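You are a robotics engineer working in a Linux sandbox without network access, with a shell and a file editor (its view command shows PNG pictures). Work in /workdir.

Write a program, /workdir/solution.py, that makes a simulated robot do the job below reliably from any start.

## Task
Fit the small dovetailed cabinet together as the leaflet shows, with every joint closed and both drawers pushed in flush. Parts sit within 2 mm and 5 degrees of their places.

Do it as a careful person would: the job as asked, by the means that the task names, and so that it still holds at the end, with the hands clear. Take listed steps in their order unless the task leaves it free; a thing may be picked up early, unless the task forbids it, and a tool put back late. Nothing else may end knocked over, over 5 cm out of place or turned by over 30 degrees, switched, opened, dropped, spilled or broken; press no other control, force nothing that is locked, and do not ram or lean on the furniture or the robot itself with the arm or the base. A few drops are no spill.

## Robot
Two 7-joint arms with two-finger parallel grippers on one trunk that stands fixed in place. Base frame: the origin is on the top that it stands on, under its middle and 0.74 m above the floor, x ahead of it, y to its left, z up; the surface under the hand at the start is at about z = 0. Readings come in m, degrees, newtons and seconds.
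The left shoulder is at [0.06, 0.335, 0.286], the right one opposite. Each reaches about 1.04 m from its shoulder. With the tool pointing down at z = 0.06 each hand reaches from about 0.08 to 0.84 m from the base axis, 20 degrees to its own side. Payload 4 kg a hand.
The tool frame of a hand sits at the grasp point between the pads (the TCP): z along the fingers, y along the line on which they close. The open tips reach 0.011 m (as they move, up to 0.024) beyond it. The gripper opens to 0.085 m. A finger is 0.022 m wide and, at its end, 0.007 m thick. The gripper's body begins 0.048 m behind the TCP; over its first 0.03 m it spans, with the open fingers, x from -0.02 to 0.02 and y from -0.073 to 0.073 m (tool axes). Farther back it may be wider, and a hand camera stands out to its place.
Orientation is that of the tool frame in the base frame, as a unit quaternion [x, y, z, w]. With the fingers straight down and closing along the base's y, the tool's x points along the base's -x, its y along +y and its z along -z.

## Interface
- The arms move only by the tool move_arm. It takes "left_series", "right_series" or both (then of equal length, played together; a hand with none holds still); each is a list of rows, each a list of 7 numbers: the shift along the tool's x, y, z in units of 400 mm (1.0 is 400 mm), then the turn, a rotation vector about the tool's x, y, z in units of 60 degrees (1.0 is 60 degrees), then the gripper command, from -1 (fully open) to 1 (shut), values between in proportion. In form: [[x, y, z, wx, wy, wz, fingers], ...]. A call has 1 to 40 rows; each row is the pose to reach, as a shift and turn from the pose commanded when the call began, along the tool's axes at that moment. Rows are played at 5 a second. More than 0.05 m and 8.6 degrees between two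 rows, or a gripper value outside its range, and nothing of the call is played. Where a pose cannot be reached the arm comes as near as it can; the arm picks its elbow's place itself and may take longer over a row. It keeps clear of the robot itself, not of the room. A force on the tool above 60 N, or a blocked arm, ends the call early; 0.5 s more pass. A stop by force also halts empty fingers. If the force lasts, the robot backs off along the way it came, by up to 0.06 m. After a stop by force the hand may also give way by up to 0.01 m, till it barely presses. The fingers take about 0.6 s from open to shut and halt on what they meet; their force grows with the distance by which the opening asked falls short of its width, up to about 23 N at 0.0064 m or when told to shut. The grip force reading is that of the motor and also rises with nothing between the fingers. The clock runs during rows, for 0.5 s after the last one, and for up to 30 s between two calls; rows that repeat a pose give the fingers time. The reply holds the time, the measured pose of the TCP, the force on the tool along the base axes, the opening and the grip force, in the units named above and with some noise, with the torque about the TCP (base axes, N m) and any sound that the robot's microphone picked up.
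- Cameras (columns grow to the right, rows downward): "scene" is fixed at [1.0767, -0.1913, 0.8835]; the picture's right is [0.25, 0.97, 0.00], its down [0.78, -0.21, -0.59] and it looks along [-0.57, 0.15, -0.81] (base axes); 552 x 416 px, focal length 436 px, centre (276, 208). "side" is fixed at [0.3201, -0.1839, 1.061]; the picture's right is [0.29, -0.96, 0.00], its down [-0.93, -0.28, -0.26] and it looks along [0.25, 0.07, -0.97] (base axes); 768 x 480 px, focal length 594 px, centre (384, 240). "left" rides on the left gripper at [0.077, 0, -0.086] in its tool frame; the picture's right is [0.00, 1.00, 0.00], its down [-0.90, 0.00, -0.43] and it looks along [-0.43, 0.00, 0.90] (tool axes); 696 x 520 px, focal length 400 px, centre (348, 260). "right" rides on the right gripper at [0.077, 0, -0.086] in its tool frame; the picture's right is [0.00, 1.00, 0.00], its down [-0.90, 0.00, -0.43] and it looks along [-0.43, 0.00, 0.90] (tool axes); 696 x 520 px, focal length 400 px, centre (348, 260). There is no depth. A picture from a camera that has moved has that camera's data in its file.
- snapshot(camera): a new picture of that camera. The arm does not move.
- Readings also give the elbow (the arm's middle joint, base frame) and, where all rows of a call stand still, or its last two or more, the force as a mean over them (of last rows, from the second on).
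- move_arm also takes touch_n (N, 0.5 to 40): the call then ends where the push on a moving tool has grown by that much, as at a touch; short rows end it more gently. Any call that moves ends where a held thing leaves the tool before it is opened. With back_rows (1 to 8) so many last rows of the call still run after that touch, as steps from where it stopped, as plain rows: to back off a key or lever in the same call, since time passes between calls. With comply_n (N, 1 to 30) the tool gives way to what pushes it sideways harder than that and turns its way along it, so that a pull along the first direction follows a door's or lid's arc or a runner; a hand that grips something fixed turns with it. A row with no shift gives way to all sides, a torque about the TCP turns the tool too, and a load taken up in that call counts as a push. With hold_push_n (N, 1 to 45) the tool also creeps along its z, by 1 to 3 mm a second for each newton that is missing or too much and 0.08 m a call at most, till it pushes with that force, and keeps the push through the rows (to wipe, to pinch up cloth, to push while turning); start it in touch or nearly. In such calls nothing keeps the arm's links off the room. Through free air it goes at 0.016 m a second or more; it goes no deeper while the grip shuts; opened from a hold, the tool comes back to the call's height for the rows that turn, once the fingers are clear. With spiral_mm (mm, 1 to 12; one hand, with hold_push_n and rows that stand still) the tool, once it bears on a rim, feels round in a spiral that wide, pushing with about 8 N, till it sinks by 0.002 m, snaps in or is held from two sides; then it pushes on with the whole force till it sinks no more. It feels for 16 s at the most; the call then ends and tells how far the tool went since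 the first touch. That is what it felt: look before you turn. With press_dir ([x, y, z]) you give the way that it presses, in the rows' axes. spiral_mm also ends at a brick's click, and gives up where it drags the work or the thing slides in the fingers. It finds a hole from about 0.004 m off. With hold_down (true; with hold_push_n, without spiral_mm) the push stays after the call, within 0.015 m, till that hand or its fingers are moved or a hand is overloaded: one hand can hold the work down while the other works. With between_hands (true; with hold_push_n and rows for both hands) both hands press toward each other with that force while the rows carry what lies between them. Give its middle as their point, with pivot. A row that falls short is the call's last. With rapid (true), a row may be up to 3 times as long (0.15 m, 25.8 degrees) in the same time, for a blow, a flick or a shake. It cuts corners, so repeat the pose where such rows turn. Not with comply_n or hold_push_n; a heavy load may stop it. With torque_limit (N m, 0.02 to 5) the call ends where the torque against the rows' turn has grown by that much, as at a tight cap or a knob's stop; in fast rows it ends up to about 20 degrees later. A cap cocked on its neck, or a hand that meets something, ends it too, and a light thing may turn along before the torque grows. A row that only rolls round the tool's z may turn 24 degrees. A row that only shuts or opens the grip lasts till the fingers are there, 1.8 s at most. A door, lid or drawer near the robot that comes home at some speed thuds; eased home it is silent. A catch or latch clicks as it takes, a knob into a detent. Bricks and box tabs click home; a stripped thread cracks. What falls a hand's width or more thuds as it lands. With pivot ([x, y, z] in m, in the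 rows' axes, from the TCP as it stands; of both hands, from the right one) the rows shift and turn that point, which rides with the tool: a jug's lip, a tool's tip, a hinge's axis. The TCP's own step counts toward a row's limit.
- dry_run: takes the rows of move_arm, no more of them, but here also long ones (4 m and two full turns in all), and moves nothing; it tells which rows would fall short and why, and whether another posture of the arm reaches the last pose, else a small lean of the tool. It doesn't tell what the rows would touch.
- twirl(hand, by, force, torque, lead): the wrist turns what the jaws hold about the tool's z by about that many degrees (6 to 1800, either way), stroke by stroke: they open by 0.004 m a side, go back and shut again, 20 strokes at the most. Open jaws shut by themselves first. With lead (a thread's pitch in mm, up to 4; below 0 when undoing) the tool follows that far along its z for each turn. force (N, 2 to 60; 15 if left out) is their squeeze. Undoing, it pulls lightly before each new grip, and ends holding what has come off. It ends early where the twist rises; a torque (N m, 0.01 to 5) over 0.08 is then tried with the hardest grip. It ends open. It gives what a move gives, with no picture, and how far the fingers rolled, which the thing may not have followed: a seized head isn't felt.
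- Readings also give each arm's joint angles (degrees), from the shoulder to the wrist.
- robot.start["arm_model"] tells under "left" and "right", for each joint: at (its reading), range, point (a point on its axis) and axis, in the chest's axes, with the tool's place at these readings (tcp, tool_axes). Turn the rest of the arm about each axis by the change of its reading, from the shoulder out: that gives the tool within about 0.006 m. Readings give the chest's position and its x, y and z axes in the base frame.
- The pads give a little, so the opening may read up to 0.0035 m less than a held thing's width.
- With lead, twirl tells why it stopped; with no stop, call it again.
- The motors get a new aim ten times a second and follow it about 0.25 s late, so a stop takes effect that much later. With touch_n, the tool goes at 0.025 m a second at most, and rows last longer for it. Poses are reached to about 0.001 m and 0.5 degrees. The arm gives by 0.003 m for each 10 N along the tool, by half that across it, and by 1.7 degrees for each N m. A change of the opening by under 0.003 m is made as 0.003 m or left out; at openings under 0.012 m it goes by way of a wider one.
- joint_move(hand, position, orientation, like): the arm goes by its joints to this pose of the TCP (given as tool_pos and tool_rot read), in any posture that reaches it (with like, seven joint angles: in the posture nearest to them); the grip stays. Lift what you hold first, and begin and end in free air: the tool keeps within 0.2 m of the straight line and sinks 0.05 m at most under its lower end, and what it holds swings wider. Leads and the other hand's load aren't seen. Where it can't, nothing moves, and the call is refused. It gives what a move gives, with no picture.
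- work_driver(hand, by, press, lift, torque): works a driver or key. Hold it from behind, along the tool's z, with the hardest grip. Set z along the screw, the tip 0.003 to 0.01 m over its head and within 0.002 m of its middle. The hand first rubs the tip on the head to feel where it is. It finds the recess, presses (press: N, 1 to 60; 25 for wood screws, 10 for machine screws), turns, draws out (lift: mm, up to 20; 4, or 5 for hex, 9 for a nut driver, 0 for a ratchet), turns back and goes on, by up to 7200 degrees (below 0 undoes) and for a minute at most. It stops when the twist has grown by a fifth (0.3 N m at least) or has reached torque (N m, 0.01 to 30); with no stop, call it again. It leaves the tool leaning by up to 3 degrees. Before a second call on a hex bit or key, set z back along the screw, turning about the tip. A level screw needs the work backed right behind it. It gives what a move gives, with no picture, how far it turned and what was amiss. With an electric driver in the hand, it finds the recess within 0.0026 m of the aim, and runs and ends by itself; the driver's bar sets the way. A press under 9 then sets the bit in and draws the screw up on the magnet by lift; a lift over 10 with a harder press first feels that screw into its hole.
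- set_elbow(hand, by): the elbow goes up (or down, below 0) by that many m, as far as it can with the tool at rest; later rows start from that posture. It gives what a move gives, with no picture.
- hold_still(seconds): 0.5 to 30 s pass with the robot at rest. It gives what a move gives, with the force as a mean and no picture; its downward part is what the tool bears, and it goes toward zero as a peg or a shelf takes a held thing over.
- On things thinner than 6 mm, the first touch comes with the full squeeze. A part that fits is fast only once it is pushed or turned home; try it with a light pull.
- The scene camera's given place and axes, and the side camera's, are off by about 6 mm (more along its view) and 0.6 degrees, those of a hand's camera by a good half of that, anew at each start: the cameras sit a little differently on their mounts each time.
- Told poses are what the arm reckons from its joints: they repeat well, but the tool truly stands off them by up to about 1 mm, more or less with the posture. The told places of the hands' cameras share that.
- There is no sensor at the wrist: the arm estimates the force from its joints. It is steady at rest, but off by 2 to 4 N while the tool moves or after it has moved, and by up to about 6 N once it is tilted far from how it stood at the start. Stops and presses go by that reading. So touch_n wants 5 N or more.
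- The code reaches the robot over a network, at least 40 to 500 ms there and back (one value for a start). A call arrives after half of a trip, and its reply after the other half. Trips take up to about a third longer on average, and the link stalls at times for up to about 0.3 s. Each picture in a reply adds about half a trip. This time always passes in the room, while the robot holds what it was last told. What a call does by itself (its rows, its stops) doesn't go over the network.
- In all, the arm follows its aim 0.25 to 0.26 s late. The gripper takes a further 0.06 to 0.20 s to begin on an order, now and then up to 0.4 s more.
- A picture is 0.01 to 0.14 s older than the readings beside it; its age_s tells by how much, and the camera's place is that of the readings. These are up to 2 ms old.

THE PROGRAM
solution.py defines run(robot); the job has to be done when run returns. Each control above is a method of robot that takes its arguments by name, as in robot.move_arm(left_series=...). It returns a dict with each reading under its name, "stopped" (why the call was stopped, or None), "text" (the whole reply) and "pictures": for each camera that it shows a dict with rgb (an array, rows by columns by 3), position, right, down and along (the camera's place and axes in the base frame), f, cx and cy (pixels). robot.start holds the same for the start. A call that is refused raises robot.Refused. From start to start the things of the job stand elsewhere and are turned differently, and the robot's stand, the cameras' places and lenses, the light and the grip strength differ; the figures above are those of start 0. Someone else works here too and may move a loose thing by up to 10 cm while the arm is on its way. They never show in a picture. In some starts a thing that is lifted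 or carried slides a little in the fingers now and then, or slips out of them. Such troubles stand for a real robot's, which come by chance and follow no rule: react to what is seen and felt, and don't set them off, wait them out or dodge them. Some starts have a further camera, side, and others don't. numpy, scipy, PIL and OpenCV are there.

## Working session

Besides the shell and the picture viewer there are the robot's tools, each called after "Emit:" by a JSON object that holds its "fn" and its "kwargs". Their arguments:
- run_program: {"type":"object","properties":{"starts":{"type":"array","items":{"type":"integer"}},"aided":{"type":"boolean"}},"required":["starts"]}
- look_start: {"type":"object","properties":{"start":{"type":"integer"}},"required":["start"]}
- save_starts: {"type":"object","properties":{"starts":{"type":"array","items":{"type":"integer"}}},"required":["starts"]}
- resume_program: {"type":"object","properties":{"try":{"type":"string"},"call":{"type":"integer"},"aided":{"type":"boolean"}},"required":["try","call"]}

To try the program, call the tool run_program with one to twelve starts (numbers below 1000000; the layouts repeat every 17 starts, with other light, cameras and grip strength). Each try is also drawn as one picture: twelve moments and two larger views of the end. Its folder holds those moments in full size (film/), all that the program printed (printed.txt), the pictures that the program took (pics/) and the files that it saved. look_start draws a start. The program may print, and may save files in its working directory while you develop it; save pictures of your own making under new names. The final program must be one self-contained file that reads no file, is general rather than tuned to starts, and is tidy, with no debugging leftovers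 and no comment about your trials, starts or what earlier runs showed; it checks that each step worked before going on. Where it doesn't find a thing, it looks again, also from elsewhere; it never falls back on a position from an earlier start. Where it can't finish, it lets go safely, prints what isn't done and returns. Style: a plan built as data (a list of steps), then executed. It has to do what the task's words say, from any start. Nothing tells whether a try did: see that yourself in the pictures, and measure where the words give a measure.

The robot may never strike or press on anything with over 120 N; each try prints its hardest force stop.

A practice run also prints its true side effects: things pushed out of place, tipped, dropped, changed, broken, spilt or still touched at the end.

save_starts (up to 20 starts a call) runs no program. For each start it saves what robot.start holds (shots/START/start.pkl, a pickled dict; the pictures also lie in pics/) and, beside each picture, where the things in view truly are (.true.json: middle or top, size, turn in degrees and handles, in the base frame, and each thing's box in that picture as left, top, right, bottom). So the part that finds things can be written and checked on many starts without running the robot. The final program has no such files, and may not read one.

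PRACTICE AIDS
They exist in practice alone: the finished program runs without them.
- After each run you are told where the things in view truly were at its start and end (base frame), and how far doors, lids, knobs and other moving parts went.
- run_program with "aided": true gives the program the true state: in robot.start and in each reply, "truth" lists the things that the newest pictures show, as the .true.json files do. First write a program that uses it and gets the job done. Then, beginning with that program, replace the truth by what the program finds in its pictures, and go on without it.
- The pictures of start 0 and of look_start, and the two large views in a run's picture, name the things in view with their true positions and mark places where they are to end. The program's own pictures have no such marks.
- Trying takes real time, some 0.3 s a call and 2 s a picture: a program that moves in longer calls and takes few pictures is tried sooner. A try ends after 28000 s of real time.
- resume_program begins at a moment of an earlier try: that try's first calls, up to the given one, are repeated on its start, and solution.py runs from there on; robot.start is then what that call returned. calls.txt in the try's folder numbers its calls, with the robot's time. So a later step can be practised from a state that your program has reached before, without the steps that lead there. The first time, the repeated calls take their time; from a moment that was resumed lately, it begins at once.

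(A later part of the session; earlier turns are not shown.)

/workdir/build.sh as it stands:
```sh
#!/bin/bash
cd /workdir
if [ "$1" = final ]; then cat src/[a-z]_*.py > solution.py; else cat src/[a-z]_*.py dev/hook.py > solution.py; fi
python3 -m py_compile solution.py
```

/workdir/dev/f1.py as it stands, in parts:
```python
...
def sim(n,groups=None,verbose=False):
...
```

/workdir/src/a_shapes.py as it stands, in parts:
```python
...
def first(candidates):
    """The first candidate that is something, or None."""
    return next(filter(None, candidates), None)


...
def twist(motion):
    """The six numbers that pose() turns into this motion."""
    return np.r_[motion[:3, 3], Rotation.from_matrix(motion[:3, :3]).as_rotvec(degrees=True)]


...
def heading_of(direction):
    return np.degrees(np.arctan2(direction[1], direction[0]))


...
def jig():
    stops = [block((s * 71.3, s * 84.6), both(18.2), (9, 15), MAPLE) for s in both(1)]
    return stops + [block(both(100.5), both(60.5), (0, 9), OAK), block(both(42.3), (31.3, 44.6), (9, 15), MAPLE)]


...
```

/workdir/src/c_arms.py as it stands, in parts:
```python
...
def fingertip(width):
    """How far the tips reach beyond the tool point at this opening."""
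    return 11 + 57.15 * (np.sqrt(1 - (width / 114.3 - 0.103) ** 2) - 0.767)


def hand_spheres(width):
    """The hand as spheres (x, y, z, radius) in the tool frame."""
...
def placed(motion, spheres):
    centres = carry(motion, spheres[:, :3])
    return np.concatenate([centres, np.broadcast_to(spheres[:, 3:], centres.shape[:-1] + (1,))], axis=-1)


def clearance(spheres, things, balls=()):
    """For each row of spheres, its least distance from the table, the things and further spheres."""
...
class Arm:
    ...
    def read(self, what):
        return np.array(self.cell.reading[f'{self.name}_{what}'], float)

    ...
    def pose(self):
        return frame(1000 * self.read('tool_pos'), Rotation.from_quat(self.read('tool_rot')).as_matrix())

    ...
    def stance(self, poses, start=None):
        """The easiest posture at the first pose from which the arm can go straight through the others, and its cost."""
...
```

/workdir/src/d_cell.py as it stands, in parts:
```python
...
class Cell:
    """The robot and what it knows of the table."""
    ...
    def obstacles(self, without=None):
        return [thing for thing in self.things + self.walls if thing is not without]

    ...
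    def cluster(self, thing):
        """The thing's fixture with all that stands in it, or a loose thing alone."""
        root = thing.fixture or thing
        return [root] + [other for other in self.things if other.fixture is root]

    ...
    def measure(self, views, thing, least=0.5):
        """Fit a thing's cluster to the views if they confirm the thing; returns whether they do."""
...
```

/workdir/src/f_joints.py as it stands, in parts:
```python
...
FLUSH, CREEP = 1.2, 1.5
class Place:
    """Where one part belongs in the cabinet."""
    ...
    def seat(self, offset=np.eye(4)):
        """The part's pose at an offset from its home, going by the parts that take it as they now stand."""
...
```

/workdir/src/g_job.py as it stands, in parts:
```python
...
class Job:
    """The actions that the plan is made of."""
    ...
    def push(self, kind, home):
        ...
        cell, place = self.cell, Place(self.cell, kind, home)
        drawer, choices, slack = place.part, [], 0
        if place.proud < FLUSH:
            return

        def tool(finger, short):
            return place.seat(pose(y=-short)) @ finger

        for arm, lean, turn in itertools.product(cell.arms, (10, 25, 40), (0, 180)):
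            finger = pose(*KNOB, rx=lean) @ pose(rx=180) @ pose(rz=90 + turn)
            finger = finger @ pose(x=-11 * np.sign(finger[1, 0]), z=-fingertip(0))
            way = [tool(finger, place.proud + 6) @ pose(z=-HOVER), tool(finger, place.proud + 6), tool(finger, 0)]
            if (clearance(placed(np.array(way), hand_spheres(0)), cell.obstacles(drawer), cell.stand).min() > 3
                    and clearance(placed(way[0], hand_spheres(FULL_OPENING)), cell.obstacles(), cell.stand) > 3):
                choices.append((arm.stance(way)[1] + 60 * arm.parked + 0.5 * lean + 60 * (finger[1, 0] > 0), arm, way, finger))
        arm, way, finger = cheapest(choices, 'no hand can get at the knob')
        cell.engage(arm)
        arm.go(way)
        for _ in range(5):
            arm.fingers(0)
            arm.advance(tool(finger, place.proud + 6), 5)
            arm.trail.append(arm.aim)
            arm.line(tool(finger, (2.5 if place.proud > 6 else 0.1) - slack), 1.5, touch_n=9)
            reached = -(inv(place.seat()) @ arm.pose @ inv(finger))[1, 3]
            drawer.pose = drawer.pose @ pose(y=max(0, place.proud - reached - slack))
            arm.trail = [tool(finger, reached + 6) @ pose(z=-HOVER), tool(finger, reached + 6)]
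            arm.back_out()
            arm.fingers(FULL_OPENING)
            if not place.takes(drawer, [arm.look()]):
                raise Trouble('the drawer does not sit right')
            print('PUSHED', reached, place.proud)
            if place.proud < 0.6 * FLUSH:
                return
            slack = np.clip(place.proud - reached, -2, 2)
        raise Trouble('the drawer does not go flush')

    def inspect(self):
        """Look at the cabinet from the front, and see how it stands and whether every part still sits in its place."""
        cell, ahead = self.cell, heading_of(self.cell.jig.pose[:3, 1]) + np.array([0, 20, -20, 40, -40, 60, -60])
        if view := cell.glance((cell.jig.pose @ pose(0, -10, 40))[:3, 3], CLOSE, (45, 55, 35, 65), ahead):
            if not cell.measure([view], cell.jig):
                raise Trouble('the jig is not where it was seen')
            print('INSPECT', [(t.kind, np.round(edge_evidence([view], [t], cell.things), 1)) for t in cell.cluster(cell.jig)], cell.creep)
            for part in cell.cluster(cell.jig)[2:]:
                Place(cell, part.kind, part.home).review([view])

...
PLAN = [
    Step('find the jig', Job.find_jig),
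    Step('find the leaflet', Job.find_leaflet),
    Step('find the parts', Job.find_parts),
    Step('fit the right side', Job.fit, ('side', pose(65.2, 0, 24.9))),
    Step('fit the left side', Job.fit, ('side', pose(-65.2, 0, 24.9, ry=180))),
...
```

```bash
cd /workdir && cat src/f_joints.py; cat dev/f1.py dev/fake.py
```

```text
# ---------------------------------------------------------------------------- the cabinet

Joint = namedtuple('Joint', 'way gates entry hosts covers approach twins')
Joint.__doc__ = """How a part goes in: its way, the offsets from home at which it is lined up by sight and those through
which it then goes by touch, the parts that take it and those that must not be in yet, how the fingers best point,
and the turns that leave it the same."""


def above(*heights):
    return [pose(z=height) for height in heights]


def nose_up(depth, height, tilt):
    """A drawer whose rear lower edge is so deep in its opening and so high over the floor."""
    return pose(0, depth - 18, height - 19.5, rx=tilt) @ pose(0, -30, 19.5)


JOINTS = {
    'side': Joint(-Z, above(28, 13), above(6, 0), 'bottom', ('handle', 'top', 'back panel'), -Z, HALF_TURNS[:1]),
    'back panel': Joint(-Z, above(58, 43), above(36.5, 31, 0), 'side', ('handle', 'top'), -Z, HALF_TURNS),
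    'divider': Joint(-Z, above(50, 7), above(0), 'bottom', ('handle', 'top'), -Z, HALF_TURNS),
    'top': Joint(-Z, above(28, 13), above(6, 0), 'side', ('handle',), -Z, HALF_TURNS[:1]),
    'handle': Joint(-Z, above(24, 10), above(4, 0), 'top', (), -Z, HALF_TURNS[:2]),
    'drawer': Joint(Y, [nose_up(-22, 55, 6), nose_up(-18, 6, 6), nose_up(-5, 1.8, 6)],
                    [nose_up(2.5, 1.8, 6), nose_up(2.5, -0.4, 6), nose_up(6, -0.3, 0), nose_up(25, 0.2, 0)],
                    'bottom', (), unit(0.5 * Y - Z), HALF_TURNS[:1]),
}
# Steps aside for a part that catches: in the plane of the pads, where its place is least sure, and across it.
NUDGES = 0.45 * np.array([(0, 0), (0, 0), (1, 0), (-1, 0), (0, 1), (0, -1), (2, 1), (-2, -1), (2, -1), (-2, 1),
                          (3.5, 0), (-3.5, 0), (0, 2), (0, -2), (5, 0), (-5, 0)])
KNOCKS = np.array([pose(0, y, z, *angle * axis) for y, z, angle, axis in
                   itertools.product(range(-12, 4, 3), range(0, 10, 3), range(-30, 31, 2), (X, Y, Z))])
KNOB = np.array([0, -30.4, -2])
FLUSH, CREEP = 1.2, 1.5


class Place:
    """Where one part belongs in the cabinet."""

    def __init__(self, cell, kind, home):
        self.cell, self.kind, self.home, self.joint = cell, kind, home, JOINTS[kind]
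        self.usual_grade = 0.6 if kind == 'drawer' else 0.85

    @property
    def part(self):
        return next((thing for thing in self.cell.things if thing.home is self.home), None)

    @property
    def filled(self):
        return bool(self.part and self.part.fixture)

    @property
    def proud(self):
        """How far its part stands out to the front."""
        return -(inv(self.seat()) @ self.part.pose)[1, 3]

    @property
    def spares(self):
        return [thing for thing in self.cell.of_kind(self.kind) if thing.home is None]

    def seat(self, offset=np.eye(4)):
        """The part's pose at an offset from its home, going by the parts that take it as they now stand."""
        bottom, drawn, found = self.cell.bottom, [], []
        for host in [part for part in self.cell.cluster(bottom) if part.kind == self.joint.hosts] or [bottom]:
            points = np.array([(host.home[0, 3], self.home[1, 3] + step, 0) for step in both(3)])
            drawn += list(points[:, :2] @ (1, 1j))
            found += list(carry(inv(bottom.pose) @ host.pose @ inv(host.home), points)[:, :2] @ (1, 1j))
        turn = np.angle(np.vdot(drawn - np.mean(drawn), found - np.mean(found)))
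        shift = np.mean(found) - np.mean(drawn) * np.exp(1j * turn)
        return (bottom.pose @ pose(shift.real, shift.imag, rz=np.degrees(turn))
                @ frame(self.home[:3, 3]) @ offset @ frame((0, 0, 0), self.home[:3, :3]))

    def lag(self, part, offset=np.eye(4)):
        """How far the part's last corner is short of an offset from home, along its way."""
        corners = np.array(list(itertools.product(*zip(part.shape.low, part.shape.high))))
        short = (carry(self.seat(offset), corners) - carry(part.pose, corners)) @ self.cell.jig.pose[:3, :3] @ self.joint.way
        return short.max()

    def takes(self, part, views):
        """Measure a part that should be here. It counts as fitted if it sits right, and else as crooked or as lost."""
        cell, turn = self.cell, frame((0, 0, 0), self.home[:3, :3])
        part.fixture, part.home, part.rest, part.origin = None, self.home, None, None
        whole, *others = cell.groups(cell.jig)[0]
        groups = [whole._replace(things=whole.things + [part]), *others, Group([part], part.pose, (1, 2, 1, 1, 1, 1))]
        fit(views, groups, cell.things, (8, 6, 4, 3, 2, 2))
        home = self.seat() @ inv(turn)
        error, grade = twist(inv(home) @ part.pose @ inv(turn)), edge_grade(views, [part], cell.things)
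        print('SEATED', part.kind, error, round(grade, 2))
        if grade < 0.6 * self.usual_grade:
            part.lose()
        elif (abs(error[:3]) * (1 - self.joint.way.clip(0, 1))).max() < 1.6 and abs(error[3:]).max() < 3.5:
            part.pose, part.fixture = home @ pose(*error * (1, 1, 0, 0, 0, 1)) @ turn, cell.jig
            cell.adjust(views, part, play=0.3)
        return self.filled

    def review(self, views):
        """Measure the fitted part again if it shows well enough, and if need be look for it knocked about a little."""
        part, things = self.part, self.cell.things
        was, (confirmed, shown) = part.pose, edge_evidence(views, [part], things)
        if shown > 3.5:
            foot = frame((*part.centre[:2], carry(was, part.shape.corners)[:, 2].min()), self.cell.bottom.pose[:3, :3])
            if ((grade := confirmed / shown) < 0.8 * self.usual_grade
                    and hunt(views, part, foot @ KNOCKS @ inv(foot) @ was, (1.5, 1.5, 1.5, 3, 3, 3), things) < grade + 0.2):
                part.pose = was
            self.takes(part, views)

    def passage(self, part, grip, width, margin=1.5):
        """The tool's first, last and parting pose on the way in, if the hand and the part have room."""
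        cell, way = self.cell, np.array([self.seat(offset) for offset in self.joint.gates + self.joint.entry])
        tools, strangers = way @ inv(grip), [thing for thing in cell.obstacles(part) if thing not in cell.cluster(cell.jig)]
        if (clearance(placed(tools, hand_spheres(width)), cell.obstacles(part), cell.stand).min() > margin
                and room_to_let_go(cell, part, tools[-1], width, margin - 1)
                and clearance(placed(way, as_spheres(part.shape.edge[::4])), strangers).min() > 3):
            return [tools[0], tools[-1], tools[-1] @ pose(z=-HOVER)]

    def holds(self, part):
        """Grasps of the part as it lies with which it could go in, each with the turn under which it does."""
        result = []
        for grasp, twin in itertools.product(grasps(part), self.joint.twins):
            axes = self.home[:3, :3] @ (grasp.grip @ twin)[:3, :3].T
            if abs(axes[2, 1]) < 0.3 and axes[2, 2] < -0.4:
                lean = np.degrees(np.arccos(min(1, axes[:, 2] @ self.joint.approach)))
                blind = max(0, axes[:2, 0] @ self.joint.way[:2])
                result.append((grasp._replace(cost=grasp.cost + 0.6 * lean + 30 * blind), twin))
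        return sorted(result, key=lambda hold: hold[0].cost)

    def transfer(self, part, holds):
        """The best way for one hand to take the part straight to this place: a pickup and a turn, or None."""
        best, least = None, np.inf
        for grasp, twin in holds:
            if grasp.cost + 20 > least:
                break
            if opening_for(self.cell, part, grasp) and (way := self.passage(part, grasp.grip @ twin, grasp.width)):
                for pickup in pickups(self.cell, part, grasp):
                    cost = pickup.cost + pickup.arm.stance(way, pickup.posture)[1]
                    if cost < least:
                        best, least = (pickup._replace(cost=cost), twin), cost
        return best

    def detour(self, part):
        """A pickup and a pose on the table from which the part can then be taken straight to this place, or None."""
        cell = self.cell
        starts = distinct(pickup for grasp in grasps(part) for pickup in pickups(cell, part, grasp))
        for rest in resting(part.kind) if starts else ():
            with part.moved_to(rest):
                holds = [(grasp, twin) for grasp, twin in self.holds(part)[:300] if self.passage(part, grasp.grip @ twin, grasp.width)]
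            for pickup in starts if holds else ():
                best, least = None, np.inf
                for cost, spot in landings(cell, pickup.arm, part, pickup.grasp, pickup.posture, [rest])[:16]:
                    with part.moved_to(spot):
                        onward = self.transfer(part, holds[:40])
                    if onward and cost + onward[0].cost < least:
                        best, least = (pickup, spot), cost + onward[0].cost
                if best:
                    return best

    def takeovers(self, part, offers):
        """For each of some (arm, grasp) that lets the other arm take the part over and bring it here: how, and with which turn."""
        with part.moved_to(self.seat()):
            holds = [grasp for grasp, twin in self.holds(part) if twin is HALF_TURNS[0] and self.passage(part, grasp.grip, grasp.width)]
        holds = [(hold._replace(grip=hold.grip @ twin), twin) for hold in holds[:60] for twin in self.joint.twins]
        takers = np.array([sweep(hold, (0, 15, 35)) for hold, _ in holds])
        for giver, grasp in offers if holds else ():
            apart = np.flatnonzero(clearance(takers, [], sweep(grasp, (0, 15, 35))) > 5)
            for hold, twin in (holds[index] for index in apart[:6]):
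                if found := meeting(self.cell, giver, part, grasp, hold):
                    at, pickup = found
                    if pickup.arm.stance(self.passage(part, hold.grip @ twin, hold.width))[0] is not None:
                        yield giver, grasp, at, pickup, twin
                        break

    def relay(self, part):
        """A pickup after which the other hand can take the part over and bring it here, or None."""
        offers = ((pickup.arm, grasp) for grasp in grasps(part) for pickup in pickups(self.cell, part, grasp))
        for giver, grasp, *_ in self.takeovers(part, offers):
            return first(pickup for pickup in pickups(self.cell, part, grasp) if pickup.arm is giver)


def distinct(pickups, count=200):
    """The best of the first few pickups for each arm and each way in which the fingers point at the part."""
    best = {}
    for pickup in sorted(itertools.islice(pickups, count), key=lambda pickup: pickup.cost):
        best.setdefault((pickup.arm, *np.round(pickup.grasp.grip[2, :3], 1)), pickup)
    return list(best.values())
exec(open('/workdir/dev/fake.py').read())
G=globals(); P=print
def sim(n,groups=None,verbose=False):
    robot=stub(n,groups); t0=time.time(); out=[]
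    def measure(c,v,t,least=0): t.doubtful=False; return True
    Cell.measure=measure; Cell.calibrate=lambda c,arm:setattr(arm.lens,'calibrated',True); Arm.follow=lambda a,v:None
    def mc(view,at,mouth,scenery):
        if unit(view.pose[:3,3]-at[:3,3])@at[:3,2]<.45: return None
        for t in scenery:
            for m in MOUTHS.get(t.kind,()):
                if max(gap(t.pose@m.frame,at))<1: return .4
        return 0.
    G['mouth_contrast']=mc
    def seize(j,p,twin):
        out.append('%s:%s%d'%(p.part.kind[:4],p.arm.name[0],p.cost)); f=p.arm.fingers
        p.arm.fingers=lambda o:(robot.width.__setitem__(p.arm.name,p.grasp.width*(o==0)),f(o))
        try: _seize(j,p,twin)
        finally: del p.arm.fingers
    Job.seize=seize
    Job.put_down=lambda j,a,s:(out.append('PUT'),_put(j,a,s))
    Job.hand_over=lambda j,*a:(out.append('HAND'),_hand(j,*a))[1]
    Job.draw=lambda j,s:(out.append('RAKE:%s%d %s'%(s.arm.name[0],s.cost,s.way[-1][:3,3].round())),_draw(j,s))
    def pr(*a):
        if a[0][:3] in ('Tro','Not'): out.append(a[0])
        if sys.exc_info()[0] and not isinstance(sys.exc_info()[1],Trouble): out.append(traceback.format_exc()[-500:])
    G['print']=pr
    try: run(robot)
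    except Exception: out.append(traceback.format_exc()[-600:])
    del G['print']; print(n,' '.join(out),robot.calls,'%.0fs'%(time.time()-t0),robot.notes,flush=True)
_seize,_draw,_put,_hand=Job.seize,Job.draw,Job.put_down,Job.hand_over
if __name__=='__main__':
    for n in map(int,sys.argv[1:]): sim(n)
"""Offline stand-in for the robot: kinematics only, perception stubbed."""
exec(open('/workdir/dev/off.py').read())
import json, traceback
def layout(s):
    seen = {}
    for k in [x for x in map(int, os.listdir('/workdir/shots')) if x % 17 == s % 17]:
        for f in glob.glob(f'/workdir/shots/{k}/pics/*.true.json'):
            for t in json.load(open(f))['things']: seen[(t['name'], tuple(np.round(t['centre'], 2)))] = t
    by = {}
    for (n, _), t in seen.items():
        if all(norm(np.array(t['centre']) - o['centre']) > .01 for o in by.get(n, [])): by.setdefault(n, []).append(t)
    P = lambda t: pose(*1000 * np.array(t['centre']), rz=t['yaw'])
    b = P(by['cabinet bottom'][0]); J = b @ pose(z=-b[2, 3]); groups = []
    def fixture(name, at): return [Thing(k, at @ o, o) for k, o in FIXTURES[name].things] if 0 else None
    groups.append([Thing('jig', J), Thing('bottom', J @ pose(z=14))])
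    W, L = J @ pose(-230, -80), J @ pose(-230, 72)
    groups.append([Thing('wide rack', W), Thing('side', W @ pose(55, 0, 35.8)), Thing('side', W @ pose(-55, 0, 35.8, ry=180)), Thing('divider', W @ pose(z=28.7))])
    groups.append([Thing('long rack', L), Thing('back panel', L @ pose(z=27.7))])
    l = P(by['leaflet'][0]); groups.append([Thing('leaflet', l @ pose(z=-l[2, 3]))])
    for name, kind, z in (('cabinet top', 'top', 5), ('small drawer', 'drawer', 19.5), ('cabinet handle', 'handle', 14.5)):
        for t in by.get(name, []):
            p = P(t); rest = pose(z=z)
            if t['tilt'] > 45: rest = pose(z=8.6) @ pose(rx=103)
            p[2, 3] = 0; groups.append([Thing(kind, p @ rest, rest)])
    return groups
class Refused(Exception): pass
class Fake:
    Refused = Refused
    def __init__(s, n):
        s.start = pickle.load(open(f'/workdir/shots/{n}/start.pkl', 'rb')); s.r = dict(s.start); s.r['stopped'] = None
        s.L = {h: Linkage(s.start['arm_model'][h], s.start['chest position']) for h in ('left', 'right')}
        s.calls = 0; s.width = {}; s.notes = []; s.clock = 0
    def set(s, h, q, T):
        s.r = dict(s.r); s.r[h + '_joint angles'] = q; s.r[h + '_tool_pos'] = T[:3, 3] / 1000; s.r[h + '_tool_rot'] = Rotation.from_matrix(T[:3, :3]).as_quat(); s.calls += 1
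    def T(s, h): return frame(1000 * np.array(s.r[h + '_tool_pos']), Rotation.from_quat(s.r[h + '_tool_rot']).as_matrix())
    def joint_move(s, hand, position, like, orientation):
        q0, q1 = np.array(s.r[hand + '_joint angles']), np.array(like); p = s.L[hand].forward(np.linspace(q0, q1, 30))[1][:, :3, 3]
        d = unit(p[-1] - p[0]); off = norm(p - p[0] - np.outer(((p - p[0]) @ d).clip(0, norm(p[-1] - p[0])), d), axis=1).max(); sink = min(p[0, 2], p[-1, 2]) - p[:, 2].min()
        if off > 190 or sink > 45: s.notes.append('joint_move off %.0f sink %.0f' % (off, sink))
        s.set(hand, q1, frame(1000 * np.array(position), Rotation.from_quat(orientation).as_matrix())); return s.r
    def move_arm(s, **a):
        for h in ('left', 'right'):
            if h + '_series' not in a: continue
            T0, q = s.T(h), np.array(s.r[h + '_joint angles']); rows = np.array(a[h + '_series'])
            for row in rows[[len(rows) // 2, -1]]:
                T = T0 @ pose(*row[:6] * np.repeat((400, 60), 3)); P, room = s.L[h].inverse(T); k = (abs(P - q).max(1) + 1000 * (room < 1)).argmin()
                if room[k] < 1 or abs(P[k] - q).max() > 60: s.notes.append('line jump %.0f room %.0f at %s' % (abs(P[k] - q).max(), room[k], T[:3, 3].round()))
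                q = P[k]
            s.set(h, q, T); w = (1 - row[6]) / 2 * 85
            s.r[h + '_width'] = max(w, s.width.get(h, 0)) / 1000
            if w > 0: s.width[h] = 0
        return s.r
class Dummy:
    def __init__(s, arm): s.hand = arm.pose; s.pose = arm.pose @ CAMERA
def stub(n, groups=None):
    robot = Fake(n); groups = groups or layout(n); G = globals()
    def survey(c):
        c.walls = [Thing('wall', groups[0][0].pose @ pose(y=420))]
        for g in groups: c.add(g)
        c.jig, c.bottom = groups[0]; c.floor = 35.; groups[0][1].home = pose()
        c.engage(c.arms[0])
    Cell.find_jig = survey; Cell.find_leaflet = Cell.find_parts = lambda c: None
    Arm.look = lambda a: Dummy(a); G['fit'] = lambda *a, **k: None; G['edge_grade'] = lambda *a, **k: 0.9
    G['edge_evidence'] = lambda *a, **k: (9, 10); G['colour_grade'] = lambda *a, **k: (0.9, 0.9)
    return robot
```

```bash
cd /workdir && python3 - <<'E'
import re
p='src/f_joints.py'; s=open(p).read()
s=s.replace("FLUSH, CREEP = 1.2, 1.5","FLUSH, CREEP = 1.4, 1.5").replace(".max() < 1.6 and abs(error[3:])",".max() < 2 and abs(error[3:])")
open(p,'w').write(s)
p='src/g_job.py'; s=open(p).read()
s=s.replace("if place.proud < 0.6 * FLUSH:","if place.proud < FLUSH / 2:")
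open(p,'w').write(s)
E
./build.sh; cat dev/off.py | head -40; (OMP_NUM_THREADS=1 timeout 550 python3 dev/f1.py 0 1 2 3 4 5 6 7 8 > /tmp/f1a.txt 2>&1 & OMP_NUM_THREADS=1 timeout 550 python3 dev/f1.py 9 10 11 12 13 14 15 16 > /tmp/f1b.txt 2>&1; wait); cat /tmp/f1a.txt /tmp/f1b.txt | cut -c1-700
```

```text
import sys,glob,pickle,time,os
for f in sorted(glob.glob('/workdir/src/[a-z]_*.py')): exec(compile(open(f).read(),f,'exec'))
np.set_printoptions(suppress=True,precision=2,linewidth=220)
def mkview(d,rgb,lens):
    T=d['told']; v=View(dict(right=T[:3,0],down=T[:3,1],along=T[:3,2],position=T[:3,3]/1000,f=d['focal'],cx=d['middle'][0]+.5,cy=d['middle'][1]+.5,rgb=rgb),lens); v.range=np.where(d['free'],np.inf,0).astype(np.float32)
    if 'range' in d: v.range=np.where(d['free'],np.inf,4.*np.frombuffer(__import__('zlib').decompress(d['range']),np.uint8).reshape(v.range.shape))
    return v
def survey(path):
    out,th=pickle.load(open(path,'rb')); L={'left':Lens(),'right':Lens()}
    return [mkview(d,rgb,L[n]) for n,d,rgb in out],[Thing(k,p) for k,p in th],L
def draw(v,things,scale=1,allthings=None):
    im=cv2.resize((v.rgb[:,:,::-1]*255*np.where(v.free,1,.6)[...,None]).astype(np.uint8),None,fx=scale,fy=scale,interpolation=cv2.INTER_CUBIC)
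    for t in things:
        if t.pose is None: continue
        i=v.edges_in_sight(t,allthings or [x for x in things if x.pose is not None])
        for u in v.outline(t,i)[1][::(2 if scale<2 else 1)]: cv2.circle(im,tuple(np.round(((u+.5)*scale-.5)*16).astype(int).tolist()),8,(0,255,0),-1,cv2.LINE_8,4)
    return im
def grid(ims,cols):
    h=max(i.shape[0] for i in ims); w=max(i.shape[1] for i in ims); ims=[cv2.copyMakeBorder(i,0,h-i.shape[0],0,w-i.shape[1],0) for i in ims]
    ims+=[ims[0]*0]*(-len(ims)%cols); return np.vstack([np.hstack(ims[i:i+cols]) for i in range(0,len(ims),cols)])
class Run:
        s.path=path if path.startswith('/') else glob.glob('/workdir/runs/'+path)[0]; s.d=pickle.load(open(s.path+'/views.pkl','rb'))
        s.files=[f for f in sorted(glob.glob(s.path+'/pics/*.png')) if not os.path.basename(f).startswith('000_')]
        import json
        s.pos=[1000*np.array(json.load(open(f[:-3]+'json'))['position']) for f in s.files]
    def file(s,i):
        d=s.d[i]; c=[k for k,f in enumerate(s.files) if f.endswith(d['arm']+'.png')]
        own=[k for k in range(len(s.d)) if s.d[k]['arm']==d['arm']]
        if len(c)==len(own): return s.files[c[own.index(i)]]
        return s.files[min(c,key=lambda k:norm(s.pos[k]-d['told'][:3,3]))]
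    def view(s,i,when='after'):
        i%=len(s.d)
        d=dict(s.d[i]); rgb=cv2.imread(s.file(i))[:,:,::-1]; L=Lens(); L.mount,L.bleed,L.table_colour=d['mount'],d['bleed'],d['table']
        d['free']=np.unpackbits(d['free'])[:rgb.shape[0]*rgb.shape[1]].reshape(rgb.shape[:2])
        return mkview(d,rgb,L),[Thing(t[0],t[1].copy()) for t in d[when]]
def crop(v,im,point,size,scale):
    u=(v.project(np.array([point],float))[0][0]*scale).astype(int); w,h=size
    x=int(np.clip(u[0]-w//2,0,im.shape[1]-w)); y=int(np.clip(u[1]-h//2,0,im.shape[0]-h)); return im[y:y+h,x:x+w]
0 side:r29 side:r38 back:r21 divi:r32 top:l55 hand:l58 draw:l83 draw:r109 190 23s []
1 side:r47 side:r76 back:r40 divi:r33 top:l89 hand:l49 draw:l57 draw:l105 Trouble: no hand can get at the knob. Trouble: no hand can get at the knob. Trouble: no hand can get at the knob. Trouble: no hand can get at the knob. Trouble: no hand can get at the knob. Trouble: no hand can get at the knob. Trouble: no hand can get at the knob. Trouble: no hand can get at the knob. Not done: push the left drawer flush; look the cabinet over; square the cabinet in the jig; take the hands away. 184 23s []
2 side:r41 side:r41 back:r25 divi:r27 top:r54 hand:r55 draw:r65 draw:l93 191 14s []
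3 side:r41 side:r33 back:r25 divi:r27 top:l92 hand:r74 draw:r61 draw:r59 194 14s []
4 side:r34 side:r35 back:r26 divi:r27 top:r42 hand:r88 draw:r58 draw:r59 183 9s []
5 side:r35 side:r78 back:r28 divi:r31 top:r56 hand:r53 draw:l102 draw:l73 190 17s []
6 side:r34 side:r43 back:r30 divi:r31 top:r46 hand:r50 draw:r80 draw:l113 189 17s []
7 side:r38 side:r53 back:r35 divi:r48 top:r42 hand:r53 draw:r47 draw:r79 188 11s []
8 side:r31 side:r39 back:r22 divi:r32 RAKE:r56 [ 782. -107.   23.] top:r45 hand:r47 draw:r53 draw:r81 196 45s []
9 side:r31 side:r41 back:r34 divi:r28 top:r54 hand:r44 draw:r58 draw:r65 184 7s []
10 side:r41 side:r41 back:r25 divi:r27 top:r65 hand:r61 draw:r58 draw:r113 185 14s []
11 side:r34 side:r43 back:r30 divi:r31 top:r43 hand:r42 draw:r83 draw:r25 PUT draw:r52 202 31s []
12 side:r31 side:r39 back:r22 divi:r32 top:r38 hand:r43 draw:r89 draw:r130 192 34s []
13 side:r31 side:r44 back:r35 divi:r35 top:r43 hand:r96 draw:r61 draw:r113 185 25s []
14 side:r48 side:r47 back:r30 divi:r30 top:l98 hand:l44 draw:l69 draw:l79 192 8s []
15 side:r45 side:r48 back:r30 divi:r30 top:r46 hand:r47 draw:r60 draw:r67 189 6s []
16 side:r31 side:r41 back:r34 divi:r28 top:r50 hand:r77 PUT hand:r98 draw:r98 draw:r101 208 32s []
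```

```bash
cd /workdir && cat > dev/f4.py <<'E'
import sys
argv=sys.argv[1:]; sys.argv=['x']
exec(open('/workdir/dev/f1.py').read())
_push=Job.push
def push(j,kind,home):
    cell,place=j.cell,Place(j.cell,kind,home); drawer=place.part
    def tool(finger, short): return place.seat(pose(y=-short)) @ finger
    P('jig',twist(cell.jig.pose),'proud',place.proud)
    for arm,lean,turn in itertools.product(cell.arms,(-15,0,10,25,40,55),(0,180)):
        finger = pose(*KNOB, rx=lean) @ pose(rx=180) @ pose(rz=90 + turn)
        finger = finger @ pose(x=-11 * np.sign(finger[1, 0]), z=-fingertip(0))
        way = [tool(finger, place.proud + 6) @ pose(z=-HOVER), tool(finger, place.proud + 6), tool(finger, 0)]
        P(arm.name,lean,turn,'clear',clearance(placed(np.array(way), hand_spheres(0)), cell.obstacles(drawer), cell.stand).round(1),'stand',clearance(placed(np.array(way), hand_spheres(0)), [], cell.stand).round(1),clearance(placed(way[0], hand_spheres(FULL_OPENING)), cell.obstacles(), cell.stand).round(1),arm.stance(way)[1])
    if home is LEFT_DRAWER[1]: raise SystemExit
    _push(j,kind,home)
for i,s in enumerate(PLAN):
    if s.action is _push: PLAN[i]=s._replace(action=push)
sim(int(argv[0]))
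E
python3 dev/f4.py 1 | tail -26
```

```text
left 55 180 clear [-32.2 -35.7 -23.6] stand [-32.2 -35.7 -23.6] -35.2 inf
jig [195. -30.   0.   0.   0. -90.] proud 23.0
right -15 0 clear [39.3 21.1  0.2] stand [39.3 21.1 37.2] 49.3 18.912771313773156
right -15 180 clear [39.3 21.1  0.2] stand [39.3 21.1 37.2] 49.3 8.823920827105578
right 0 0 clear [17.5  2.4  7.4] stand [17.5  2.4 18. ] 17.5 20.05987460598523
right 0 180 clear [21.1  9.9  7.4] stand [21.1  9.9 33.4] 40.2 15.482293716881964
right 10 0 clear [-14.9 -18.8   0.5] stand [-14.9 -18.8   0.5] -14.9 16.944638823335158
right 10 180 clear [ 8.7  0.3 13.3] stand [ 8.7  0.3 13.8] 29.1 14.27977431780167
right 25 0 clear [-39.4 -46.1 -20.6] stand [-39.4 -46.1 -20.6] -39.4 inf
right 25 180 clear [-26.6 -15.2 -15.3] stand [-26.6 -15.2 -15.3] -26.6 inf
right 40 0 clear [-61.1 -57.4 -71.7] stand [-61.1 -57.4 -71.7] -61.1 inf
right 40 180 clear [-61.1 -57.4 -45.8] stand [-61.1 -57.4 -45.8] -61.1 inf
right 55 0 clear [-43.2 -57.7 -83.4] stand [-43.2 -57.7 -83.4] -43.2 inf
right 55 180 clear [-43.2 -70.5 -61.4] stand [-43.2 -70.5 -61.4] -43.2 inf
left -15 0 clear [39.3 21.1  0.2] stand [39.3 21.1 37.2] 49.3 18.368562638125674
left -15 180 clear [39.3 21.1  0.2] stand [39.3 21.1 37.2] 49.3 3.9688258044479787
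left 0 0 clear [17.5  2.4  7.4] stand [17.5  2.4 18. ] 17.5 19.94175859792054
left 0 180 clear [21.1  9.9  7.4] stand [21.1  9.9 33.4] 40.2 7.335829908776741
left 10 0 clear [-14.9 -18.8   0.5] stand [-14.9 -18.8   0.5] -14.9 15.98626816792504
left 10 180 clear [ 8.7  0.3 13.3] stand [ 8.7  0.3 13.8] 29.1 8.892647548851224
left 25 0 clear [-39.4 -46.1 -20.6] stand [-39.4 -46.1 -20.6] -39.4 inf
left 25 180 clear [-26.6 -15.2 -15.3] stand [-26.6 -15.2 -15.3] -26.6 inf
left 40 0 clear [-61.1 -57.4 -71.7] stand [-61.1 -57.4 -71.7] -61.1 inf
left 40 180 clear [-61.1 -57.4 -45.8] stand [-61.1 -57.4 -45.8] -61.1 inf
left 55 0 clear [-43.2 -57.7 -83.4] stand [-43.2 -57.7 -83.4] -43.2 inf
left 55 180 clear [-43.2 -70.5 -61.4] stand [-43.2 -70.5 -61.4] -43.2 inf
```

```bash
cd /workdir && python3 - <<'E'
p='src/g_job.py'; s=open(p).read()
s=s.replace("itertools.product(cell.arms, (10, 25, 40), (0, 180)):","itertools.product(cell.arms, (10, 25, 40, 0, -10), (0, 180)):")
s=s.replace("60 * arm.parked + 0.5 * lean + 60","60 * arm.parked + abs(lean - 15) / 2 + 60")
open(p,'w').write(s)
E
cat > dev/f5.py <<'E'
import sys
argv=sys.argv[1:]; sys.argv=['x']
exec(open('/workdir/dev/f1.py').read())
# square / inspect feasibility on every layout: pretend the cabinet has crept
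_sq=Job.square
def square(j):
    m=j.cell.jig.pose@pose(y=-3)@inv(j.cell.jig.pose)
    for t in j.cell.cluster(j.cell.jig)[1:]: t.pose=m@t.pose
    _sq(j); P('   squared',j.cell.creep)
_gl=Cell.glance
def glance(c,*a):
    r=_gl(c,*a)
    if not r: P('   no glance',a[0].round(),a[2])
    return r
Cell.glance=glance
for i,s in enumerate(PLAN):
    if s.action is _sq: PLAN[i]=s._replace(action=square)
for n in argv: sim(int(n))
E
./build.sh; (OMP_NUM_THREADS=1 timeout 550 python3 dev/f5.py 0 1 2 3 4 5 6 7 8 > /tmp/f1a.txt 2>&1 & OMP_NUM_THREADS=1 timeout 550 python3 dev/f5.py 9 10 11 12 13 14 15 16 > /tmp/f1b.txt 2>&1; wait); cat /tmp/f1a.txt /tmp/f1b.txt | cut -c1-300
```

```text
   squared 0.0
0 side:r29 side:r38 back:r21 divi:r32 top:l55 hand:l58 draw:l83 draw:r109 202 23s []
   no glance [185. -30.  40.] (45, 55, 35, 65)
   no glance [185. -30.  40.] (45, 55, 35, 65)
   squared 0.0
1 side:r47 side:r76 back:r40 divi:r33 top:l89 hand:l49 draw:l57 draw:l105 206 21s []
   squared 0.0
2 side:r41 side:r41 back:r25 divi:r27 top:r54 hand:r55 draw:r65 draw:l93 203 14s []
   squared 0.0
3 side:r41 side:r33 back:r25 divi:r27 top:l92 hand:r74 draw:r61 draw:r59 206 13s []
   no glance [130. -40.   2.] [38. 48. 28.]
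   no glance [130. -40.   8.] [38. 48. 28.]
   squared 0.0
4 side:r34 side:r35 back:r26 divi:r27 top:r42 hand:r88 draw:r58 draw:r59 195 8s []
   squared 0.0
5 side:r35 side:r78 back:r28 divi:r31 top:r56 hand:r53 draw:l102 draw:l81 207 17s []
   squared 0.0
6 side:r34 side:r43 back:r30 divi:r31 top:r46 hand:r50 draw:r80 draw:l113 201 17s []
   squared 0.0
7 side:r38 side:r53 back:r35 divi:r48 top:r42 hand:r53 draw:r47 draw:r79 200 11s []
   no glance [966. -71.   2.] [38. 48. 28.]
   no glance [966. -71.   8.] [38. 48. 28.]
   squared 0.0
8 side:r31 side:r39 back:r22 divi:r32 RAKE:r56 [ 782. -107.   23.] top:r45 hand:r47 draw:r53 draw:r81 208 45s []
   squared 0.0
9 side:r31 side:r41 back:r34 divi:r28 top:r54 hand:r44 draw:r58 draw:r65 196 8s []
   no glance [ 422. -117.    2.] [38. 48. 28.]
   no glance [ 422. -117.    8.] [38. 48. 28.]
   squared 0.0
10 side:r41 side:r41 back:r25 divi:r27 top:r65 hand:r61 draw:r58 draw:r113 199 14s []
   squared 0.0
11 side:r34 side:r43 back:r30 divi:r31 top:r43 hand:r42 draw:r83 draw:r25 PUT draw:r52 214 31s []
   squared 0.0
12 side:r31 side:r39 back:r22 divi:r32 top:r38 hand:r43 draw:r89 draw:r130 204 32s []
   no glance [102.  55.   2.] [38. 48. 28.]
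   no glance [102.  55.   8.] [38. 48. 28.]
   squared 0.0
13 side:r31 side:r44 back:r35 divi:r35 top:r43 hand:r96 draw:r61 draw:r113 197 25s []
   no glance [  92. -113.    2.] [38. 48. 28.]
   no glance [  92. -113.    8.] [38. 48. 28.]
   squared 0.0
14 side:r48 side:r47 back:r30 divi:r30 top:l98 hand:l44 draw:l69 draw:l79 201 9s []
   squared 0.0
15 side:r45 side:r48 back:r30 divi:r30 top:r46 hand:r47 draw:r60 draw:r67 199 7s []
   squared 0.0
16 side:r31 side:r41 back:r34 divi:r28 top:r50 hand:r77 PUT hand:r98 draw:r98 draw:r101 220 33s []
```

```bash
cd /workdir && python3 - <<'E'
p='src/g_job.py'; s=open(p).read()
old=s[s.index('        """Look at the cabinet from the front, and see'):s.index("            if not cell.measure([view], cell.jig):")]
new='''        """Look at the cabinet, best from the front, and see how it stands and whether every part still sits in its place."""
        cell, ahead = self.cell, heading_of(self.cell.jig.pose[:3, 1])
        if view := first(cell.glance((cell.jig.pose @ pose(0, -10, 40))[:3, 3], CLOSE, (45, 55, 35, 65),
                                     ahead + np.arange(-aside, aside + 1, 20)) for aside in (60, 100, 160)):
'''
s=s.replace(old,new); open(p,'w').write(s)
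E
./build.sh; OMP_NUM_THREADS=1 python3 dev/f5.py 1
```

```text
   no glance [185. -30.  40.] (45, 55, 35, 65)
   no glance [185. -30.  40.] (45, 55, 35, 65)
   no glance [185. -30.  40.] (45, 55, 35, 65)
   no glance [185. -30.  40.] (45, 55, 35, 65)
   no glance [185. -30.  40.] (45, 55, 35, 65)
   no glance [185. -30.  40.] (45, 55, 35, 65)
   squared 0.0
1 side:r47 side:r76 back:r40 divi:r33 top:l89 hand:l49 draw:l57 draw:l105 206 22s []
```

Emit:
{"fn": "run_program", "kwargs": {"starts": [102,103,112,114,116,118]}}

```text
start 102: the program ran to its end; ended at 3113 s after 348 calls; force stops 0; side effects: none; picture: runs/020_start102/film.png
truly, at the start (base frame, m): cabinet top middle [0.632, 0.143, 0.005], turned 161.0 degrees; cabinet side middle [0.245, -0.035, 0.036], turned 180.0 degrees; small drawer middle [0.639, -0.089, 0.02], turned 141.0 degrees; cabinet side middle [0.355, -0.035, 0.036], turned 0.0 degrees; small drawer middle [0.809, -0.163, 0.02], turned 99.0 degrees; divider middle [0.3, -0.035, 0.029], turned 0.0 degrees; back panel middle [0.3, 0.117, 0.028], turned 0.0 degrees; cabinet handle middle [0.198, 0.071, 0.015], turned -100.0 degrees; leaflet middle [0.58, 0.358, 0.133], turned 3.0 degrees; cabinet bottom middle [0.53, 0.045, 0.014], turned 0.0 degrees
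truly, at the end (base frame, m): cabinet top middle [0.632, 0.143, 0.005], turned 161.0 degrees; cabinet side middle [0.245, -0.035, 0.036], turned 180.0 degrees; small drawer middle [0.639, -0.089, 0.02], turned 141.0 degrees; cabinet side middle [0.355, -0.035, 0.036], turned 0.0 degrees; small drawer middle [0.809, -0.163, 0.02], turned 99.0 degrees; divider middle [0.3, -0.035, 0.029], turned 0.0 degrees; back panel middle [0.3, 0.117, 0.028], turned 0.0 degrees; cabinet handle middle [0.198, 0.071, 0.015], turned -100.0 degrees
real 6103 cpu 3819 ['Trouble: the leaflet is not to be seen.', 'Trouble: the leaflet is not to be seen.', 'Trouble: the leaflet is not to be seen.', 'Trouble: the leaflet is not to be seen.', 'Trouble: the leaflet is not to be seen.', 'Not done: find the leaflet; find the parts; fit the right side; fit the left side; fit the back panel; fit the']

start 103: the program ran to its end; ended at 1454 s after 675 calls; force stops 0; side effects: none; picture: runs/020_start103/film.png
truly, at the start (base frame, m): cabinet top middle [0.015, -0.149, 0.005], turned -123.0 degrees; cabinet side middle [0.115, 0.255, 0.036], turned 90.0 degrees; small drawer middle [0.384, -0.295, 0.02], turned 138.0 degrees; cabinet side middle [0.115, 0.145, 0.036], turned -90.0 degrees; small drawer middle [0.186, -0.167, 0.02], turned 70.0 degrees; divider middle [0.115, 0.2, 0.029], turned -90.0 degrees; back panel middle [0.267, 0.2, 0.028], turned -90.0 degrees; cabinet handle middle [0.222, 0.09, 0.015], turned -165.0 degrees; leaflet middle [0.499, 0.002, 0.133], turned -97.0 degrees
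truly, at the end (base frame, m): cabinet top middle [0.194, -0.03, 0.064], turned -92.0 degrees; cabinet side middle [0.197, 0.035, 0.039], turned 88.0 degrees; small drawer middle [0.181, -0.061, 0.039], turned -92.0 degrees; cabinet side middle [0.191, -0.095, 0.039], turned -93.0 degrees; small drawer middle [0.183, -0.238, 0.02], turned -60.0 degrees; divider middle [0.189, -0.03, 0.039], turned -92.0 degrees; back panel middle [0.216, -0.031, 0.039], turned -93.0 degrees; cabinet handle middle [0.194, -0.03, 0.077], turned -93.0 degrees
real 2426 cpu 347 ['Trouble: the drawer is not held so that it can go in.', 'Trouble: the side is not to be seen.', 'Trouble: the divider is not to be seen.', 'Trouble: the divider is not to be seen.', 'Trouble: the divider is not to be seen.', 'Not done: fit the right side; fit the left side; fit the back panel; fit the divider; look the open carcass ov']

start 112: the program ran to its end; ended at 956 s after 412 calls; force stops 0; side effects: none; picture: runs/020_start112/film.png
truly, at the start (base frame, m): cabinet top middle [0.392, -0.115, 0.005], turned 85.0 degrees; cabinet side middle [0.215, 0.255, 0.036], turned 90.0 degrees; small drawer middle [0.305, -0.245, 0.02], turned 146.0 degrees; cabinet side middle [0.215, 0.145, 0.036], turned -90.0 degrees; small drawer middle [0.183, -0.261, 0.02], turned 114.0 degrees; divider middle [0.215, 0.2, 0.029], turned -90.0 degrees; back panel middle [0.367, 0.2, 0.028], turned -90.0 degrees; cabinet handle middle [0.163, -0.091, 0.015], turned 151.0 degrees; leaflet middle [0.601, -0.054, 0.133], turned -91.0 degrees; cabinet bottom middle [0.295, -0.03, 0.014], turned -90.0 degrees
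truly, at the end (base frame, m): cabinet top middle [0.295, -0.03, 0.064], turned -89.0 degrees; cabinet side middle [0.295, 0.035, 0.039], turned 91.0 degrees; small drawer middle [0.283, -0.062, 0.039], turned -90.0 degrees; cabinet side middle [0.296, -0.095, 0.039], turned -89.0 degrees; small drawer middle [0.283, 0.002, 0.039], turned -90.0 degrees; divider middle [0.29, -0.03, 0.039], turned -89.0 degrees; back panel middle [0.317, -0.029, 0.039], turned -89.0 degrees; cabinet handle middle [0.295, -0.03, 0.077], turned 91.0 degrees
real 1427 cpu 158 ['Trouble: the top is not where it was seen.', 'Trouble: the drawer slipped out of the right hand.', 'Trouble: the cabinet is not square in the jig.', 'Trouble: the cabinet is not square in the jig.', 'Trouble: the cabinet is not square in the jig.', 'The cabinet is together.']

start 114: the program ran to its end; ended at 705 s after 394 calls; force stops 0; side effects: none; picture: runs/020_start114/film.png
truly, at the start (base frame, m): cabinet top middle [0.648, -0.142, 0.005], turned 14.0 degrees; cabinet side middle [0.295, -0.085, 0.036], turned 180.0 degrees; small drawer middle [0.826, -0.177, 0.02], turned 163.0 degrees; cabinet side middle [0.405, -0.085, 0.036], turned 0.0 degrees; small drawer middle [0.602, 0.135, 0.02], turned -156.0 degrees; divider middle [0.35, -0.085, 0.029], turned 0.0 degrees; back panel middle [0.35, 0.067, 0.028], turned 0.0 degrees; cabinet handle middle [0.582, -0.098, 0.015], turned -6.0 degrees; leaflet middle [0.625, 0.319, 0.133], turned 1.0 degrees; cabinet bottom middle [0.58, -0.005, 0.014], turned 0.0 degrees
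truly, at the end (base frame, m): cabinet top middle [0.648, -0.142, 0.005], turned 14.0 degrees; cabinet side middle [0.515, -0.004, 0.039], turned 179.0 degrees; small drawer middle [0.826, -0.177, 0.02], turned 163.0 degrees; cabinet side middle [0.649, -0.007, 0.039], turned -1.0 degrees; small drawer middle [0.602, 0.135, 0.02], turned -156.0 degrees; divider middle [0.35, -0.085, 0.029], turned 0.0 degrees; back panel middle [0.591, 0.017, 0.059], turned -2.0 degrees; cabinet handle middle [0.582, -0.098, 0.015], turned -6.0 degrees
real 1016 cpu 174 ['Trouble: no hand can take the side to its place.', 'Trouble: no hand can take the side to its place.', 'Trouble: no hand can take the side to its place.', 'Trouble: no hand can take the side to its place.', 'Trouble: no hand can take the side to its place.', 'Not done: fit the right side; fit the left side; fit the back panel; fit the divider; look the open carcass ov']

start 116: the program ran to its end; ended at 1151 s after 622 calls; force stops 0; side effects: none; picture: runs/020_start116/film.png
truly, at the start (base frame, m): cabinet top middle [0.118, -0.128, 0.005], turned -119.0 degrees; cabinet side middle [0.165, 0.255, 0.036], turned 90.0 degrees; small drawer middle [0.338, -0.22, 0.02], turned 99.0 degrees; cabinet side middle [0.165, 0.145, 0.036], turned -90.0 degrees; small drawer middle [0.184, -0.267, 0.02], turned -96.0 degrees; divider middle [0.165, 0.2, 0.029], turned -90.0 degrees; back panel middle [0.317, 0.2, 0.028], turned -90.0 degrees; cabinet handle middle [0.087, -0.095, 0.015], turned -113.0 degrees; leaflet middle [0.546, -0.076, 0.133], turned -98.0 degrees; cabinet bottom middle [0.245, -0.03, 0.014], turned -90.0 degrees
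truly, at the end (base frame, m): cabinet top middle [0.245, -0.031, 0.064], turned -90.0 degrees; cabinet side middle [0.245, 0.034, 0.039], turned 90.0 degrees; small drawer middle [0.233, 0.001, 0.039], turned -91.0 degrees; cabinet side middle [0.245, -0.096, 0.039], turned -90.0 degrees; small drawer middle [0.233, -0.063, 0.039], turned -89.0 degrees; divider middle [0.239, -0.031, 0.039], turned -90.0 degrees; back panel middle [0.267, -0.031, 0.039], turned -90.0 degrees; cabinet handle middle [0.245, -0.031, 0.077], turned -90.0 degrees
real 1834 cpu 153 ['Trouble: the cabinet is not square in the jig.', 'Trouble: the cabinet is not square in the jig.', 'Trouble: the cabinet is not square in the jig.', 'Trouble: the fingers have no room at the side.', 'Trouble: the top slipped out of the right hand.', 'The cabinet is together.']

start 118: the program ran to its end; ended at 2378 s after 1097 calls; force stops 0; side effects: none; picture: runs/020_start118/film.png
truly, at the start (base frame, m): cabinet top middle [0.319, -0.148, 0.005], turned -1.0 degrees; cabinet side middle [0.265, 0.355, 0.036], turned 90.0 degrees; small drawer middle [0.244, -0.32, 0.02], turned -127.0 degrees; cabinet side middle [0.265, 0.245, 0.036], turned -90.0 degrees; small drawer middle [0.181, -0.22, 0.02], turned -55.0 degrees; divider middle [0.265, 0.3, 0.029], turned -90.0 degrees; back panel middle [0.417, 0.3, 0.028], turned -90.0 degrees; cabinet handle middle [0.43, 0.017, 0.009], turned -53.0 degrees; leaflet middle [0.644, 0.032, 0.133], turned -100.0 degrees; cabinet bottom middle [0.345, 0.07, 0.014], turned -90.0 degrees
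truly, at the end (base frame, m): cabinet top middle [0.319, -0.148, 0.005], turned -1.0 degrees; cabinet side middle [0.353, 0.139, 0.048], turned 89.0 degrees; small drawer middle [0.244, -0.32, 0.02], turned -127.0 degrees; cabinet side middle [0.634, -0.275, 0.005], turned -150.0 degrees; small drawer middle [0.181, -0.22, 0.02], turned -55.0 degrees; divider middle [0.337, 0.043, 0.026], turned 21.0 degrees; back panel middle [0.54, -0.3, 0.02], turned -149.0 degrees; cabinet handle middle [0.43, 0.017, 0.009], turned -53.0 degrees
real 2999 cpu 481 ['Trouble: the jig is not where it was seen.', 'Trouble: no hand can take the side to its place.', 'Trouble: no hand can take the side to its place.', 'Trouble: no hand can take the side to its place.', 'Trouble: no hand can take the side to its place.', 'Not done: fit the right side; fit the left side; fit the back panel; fit the divider; look the open carcass ov']
```

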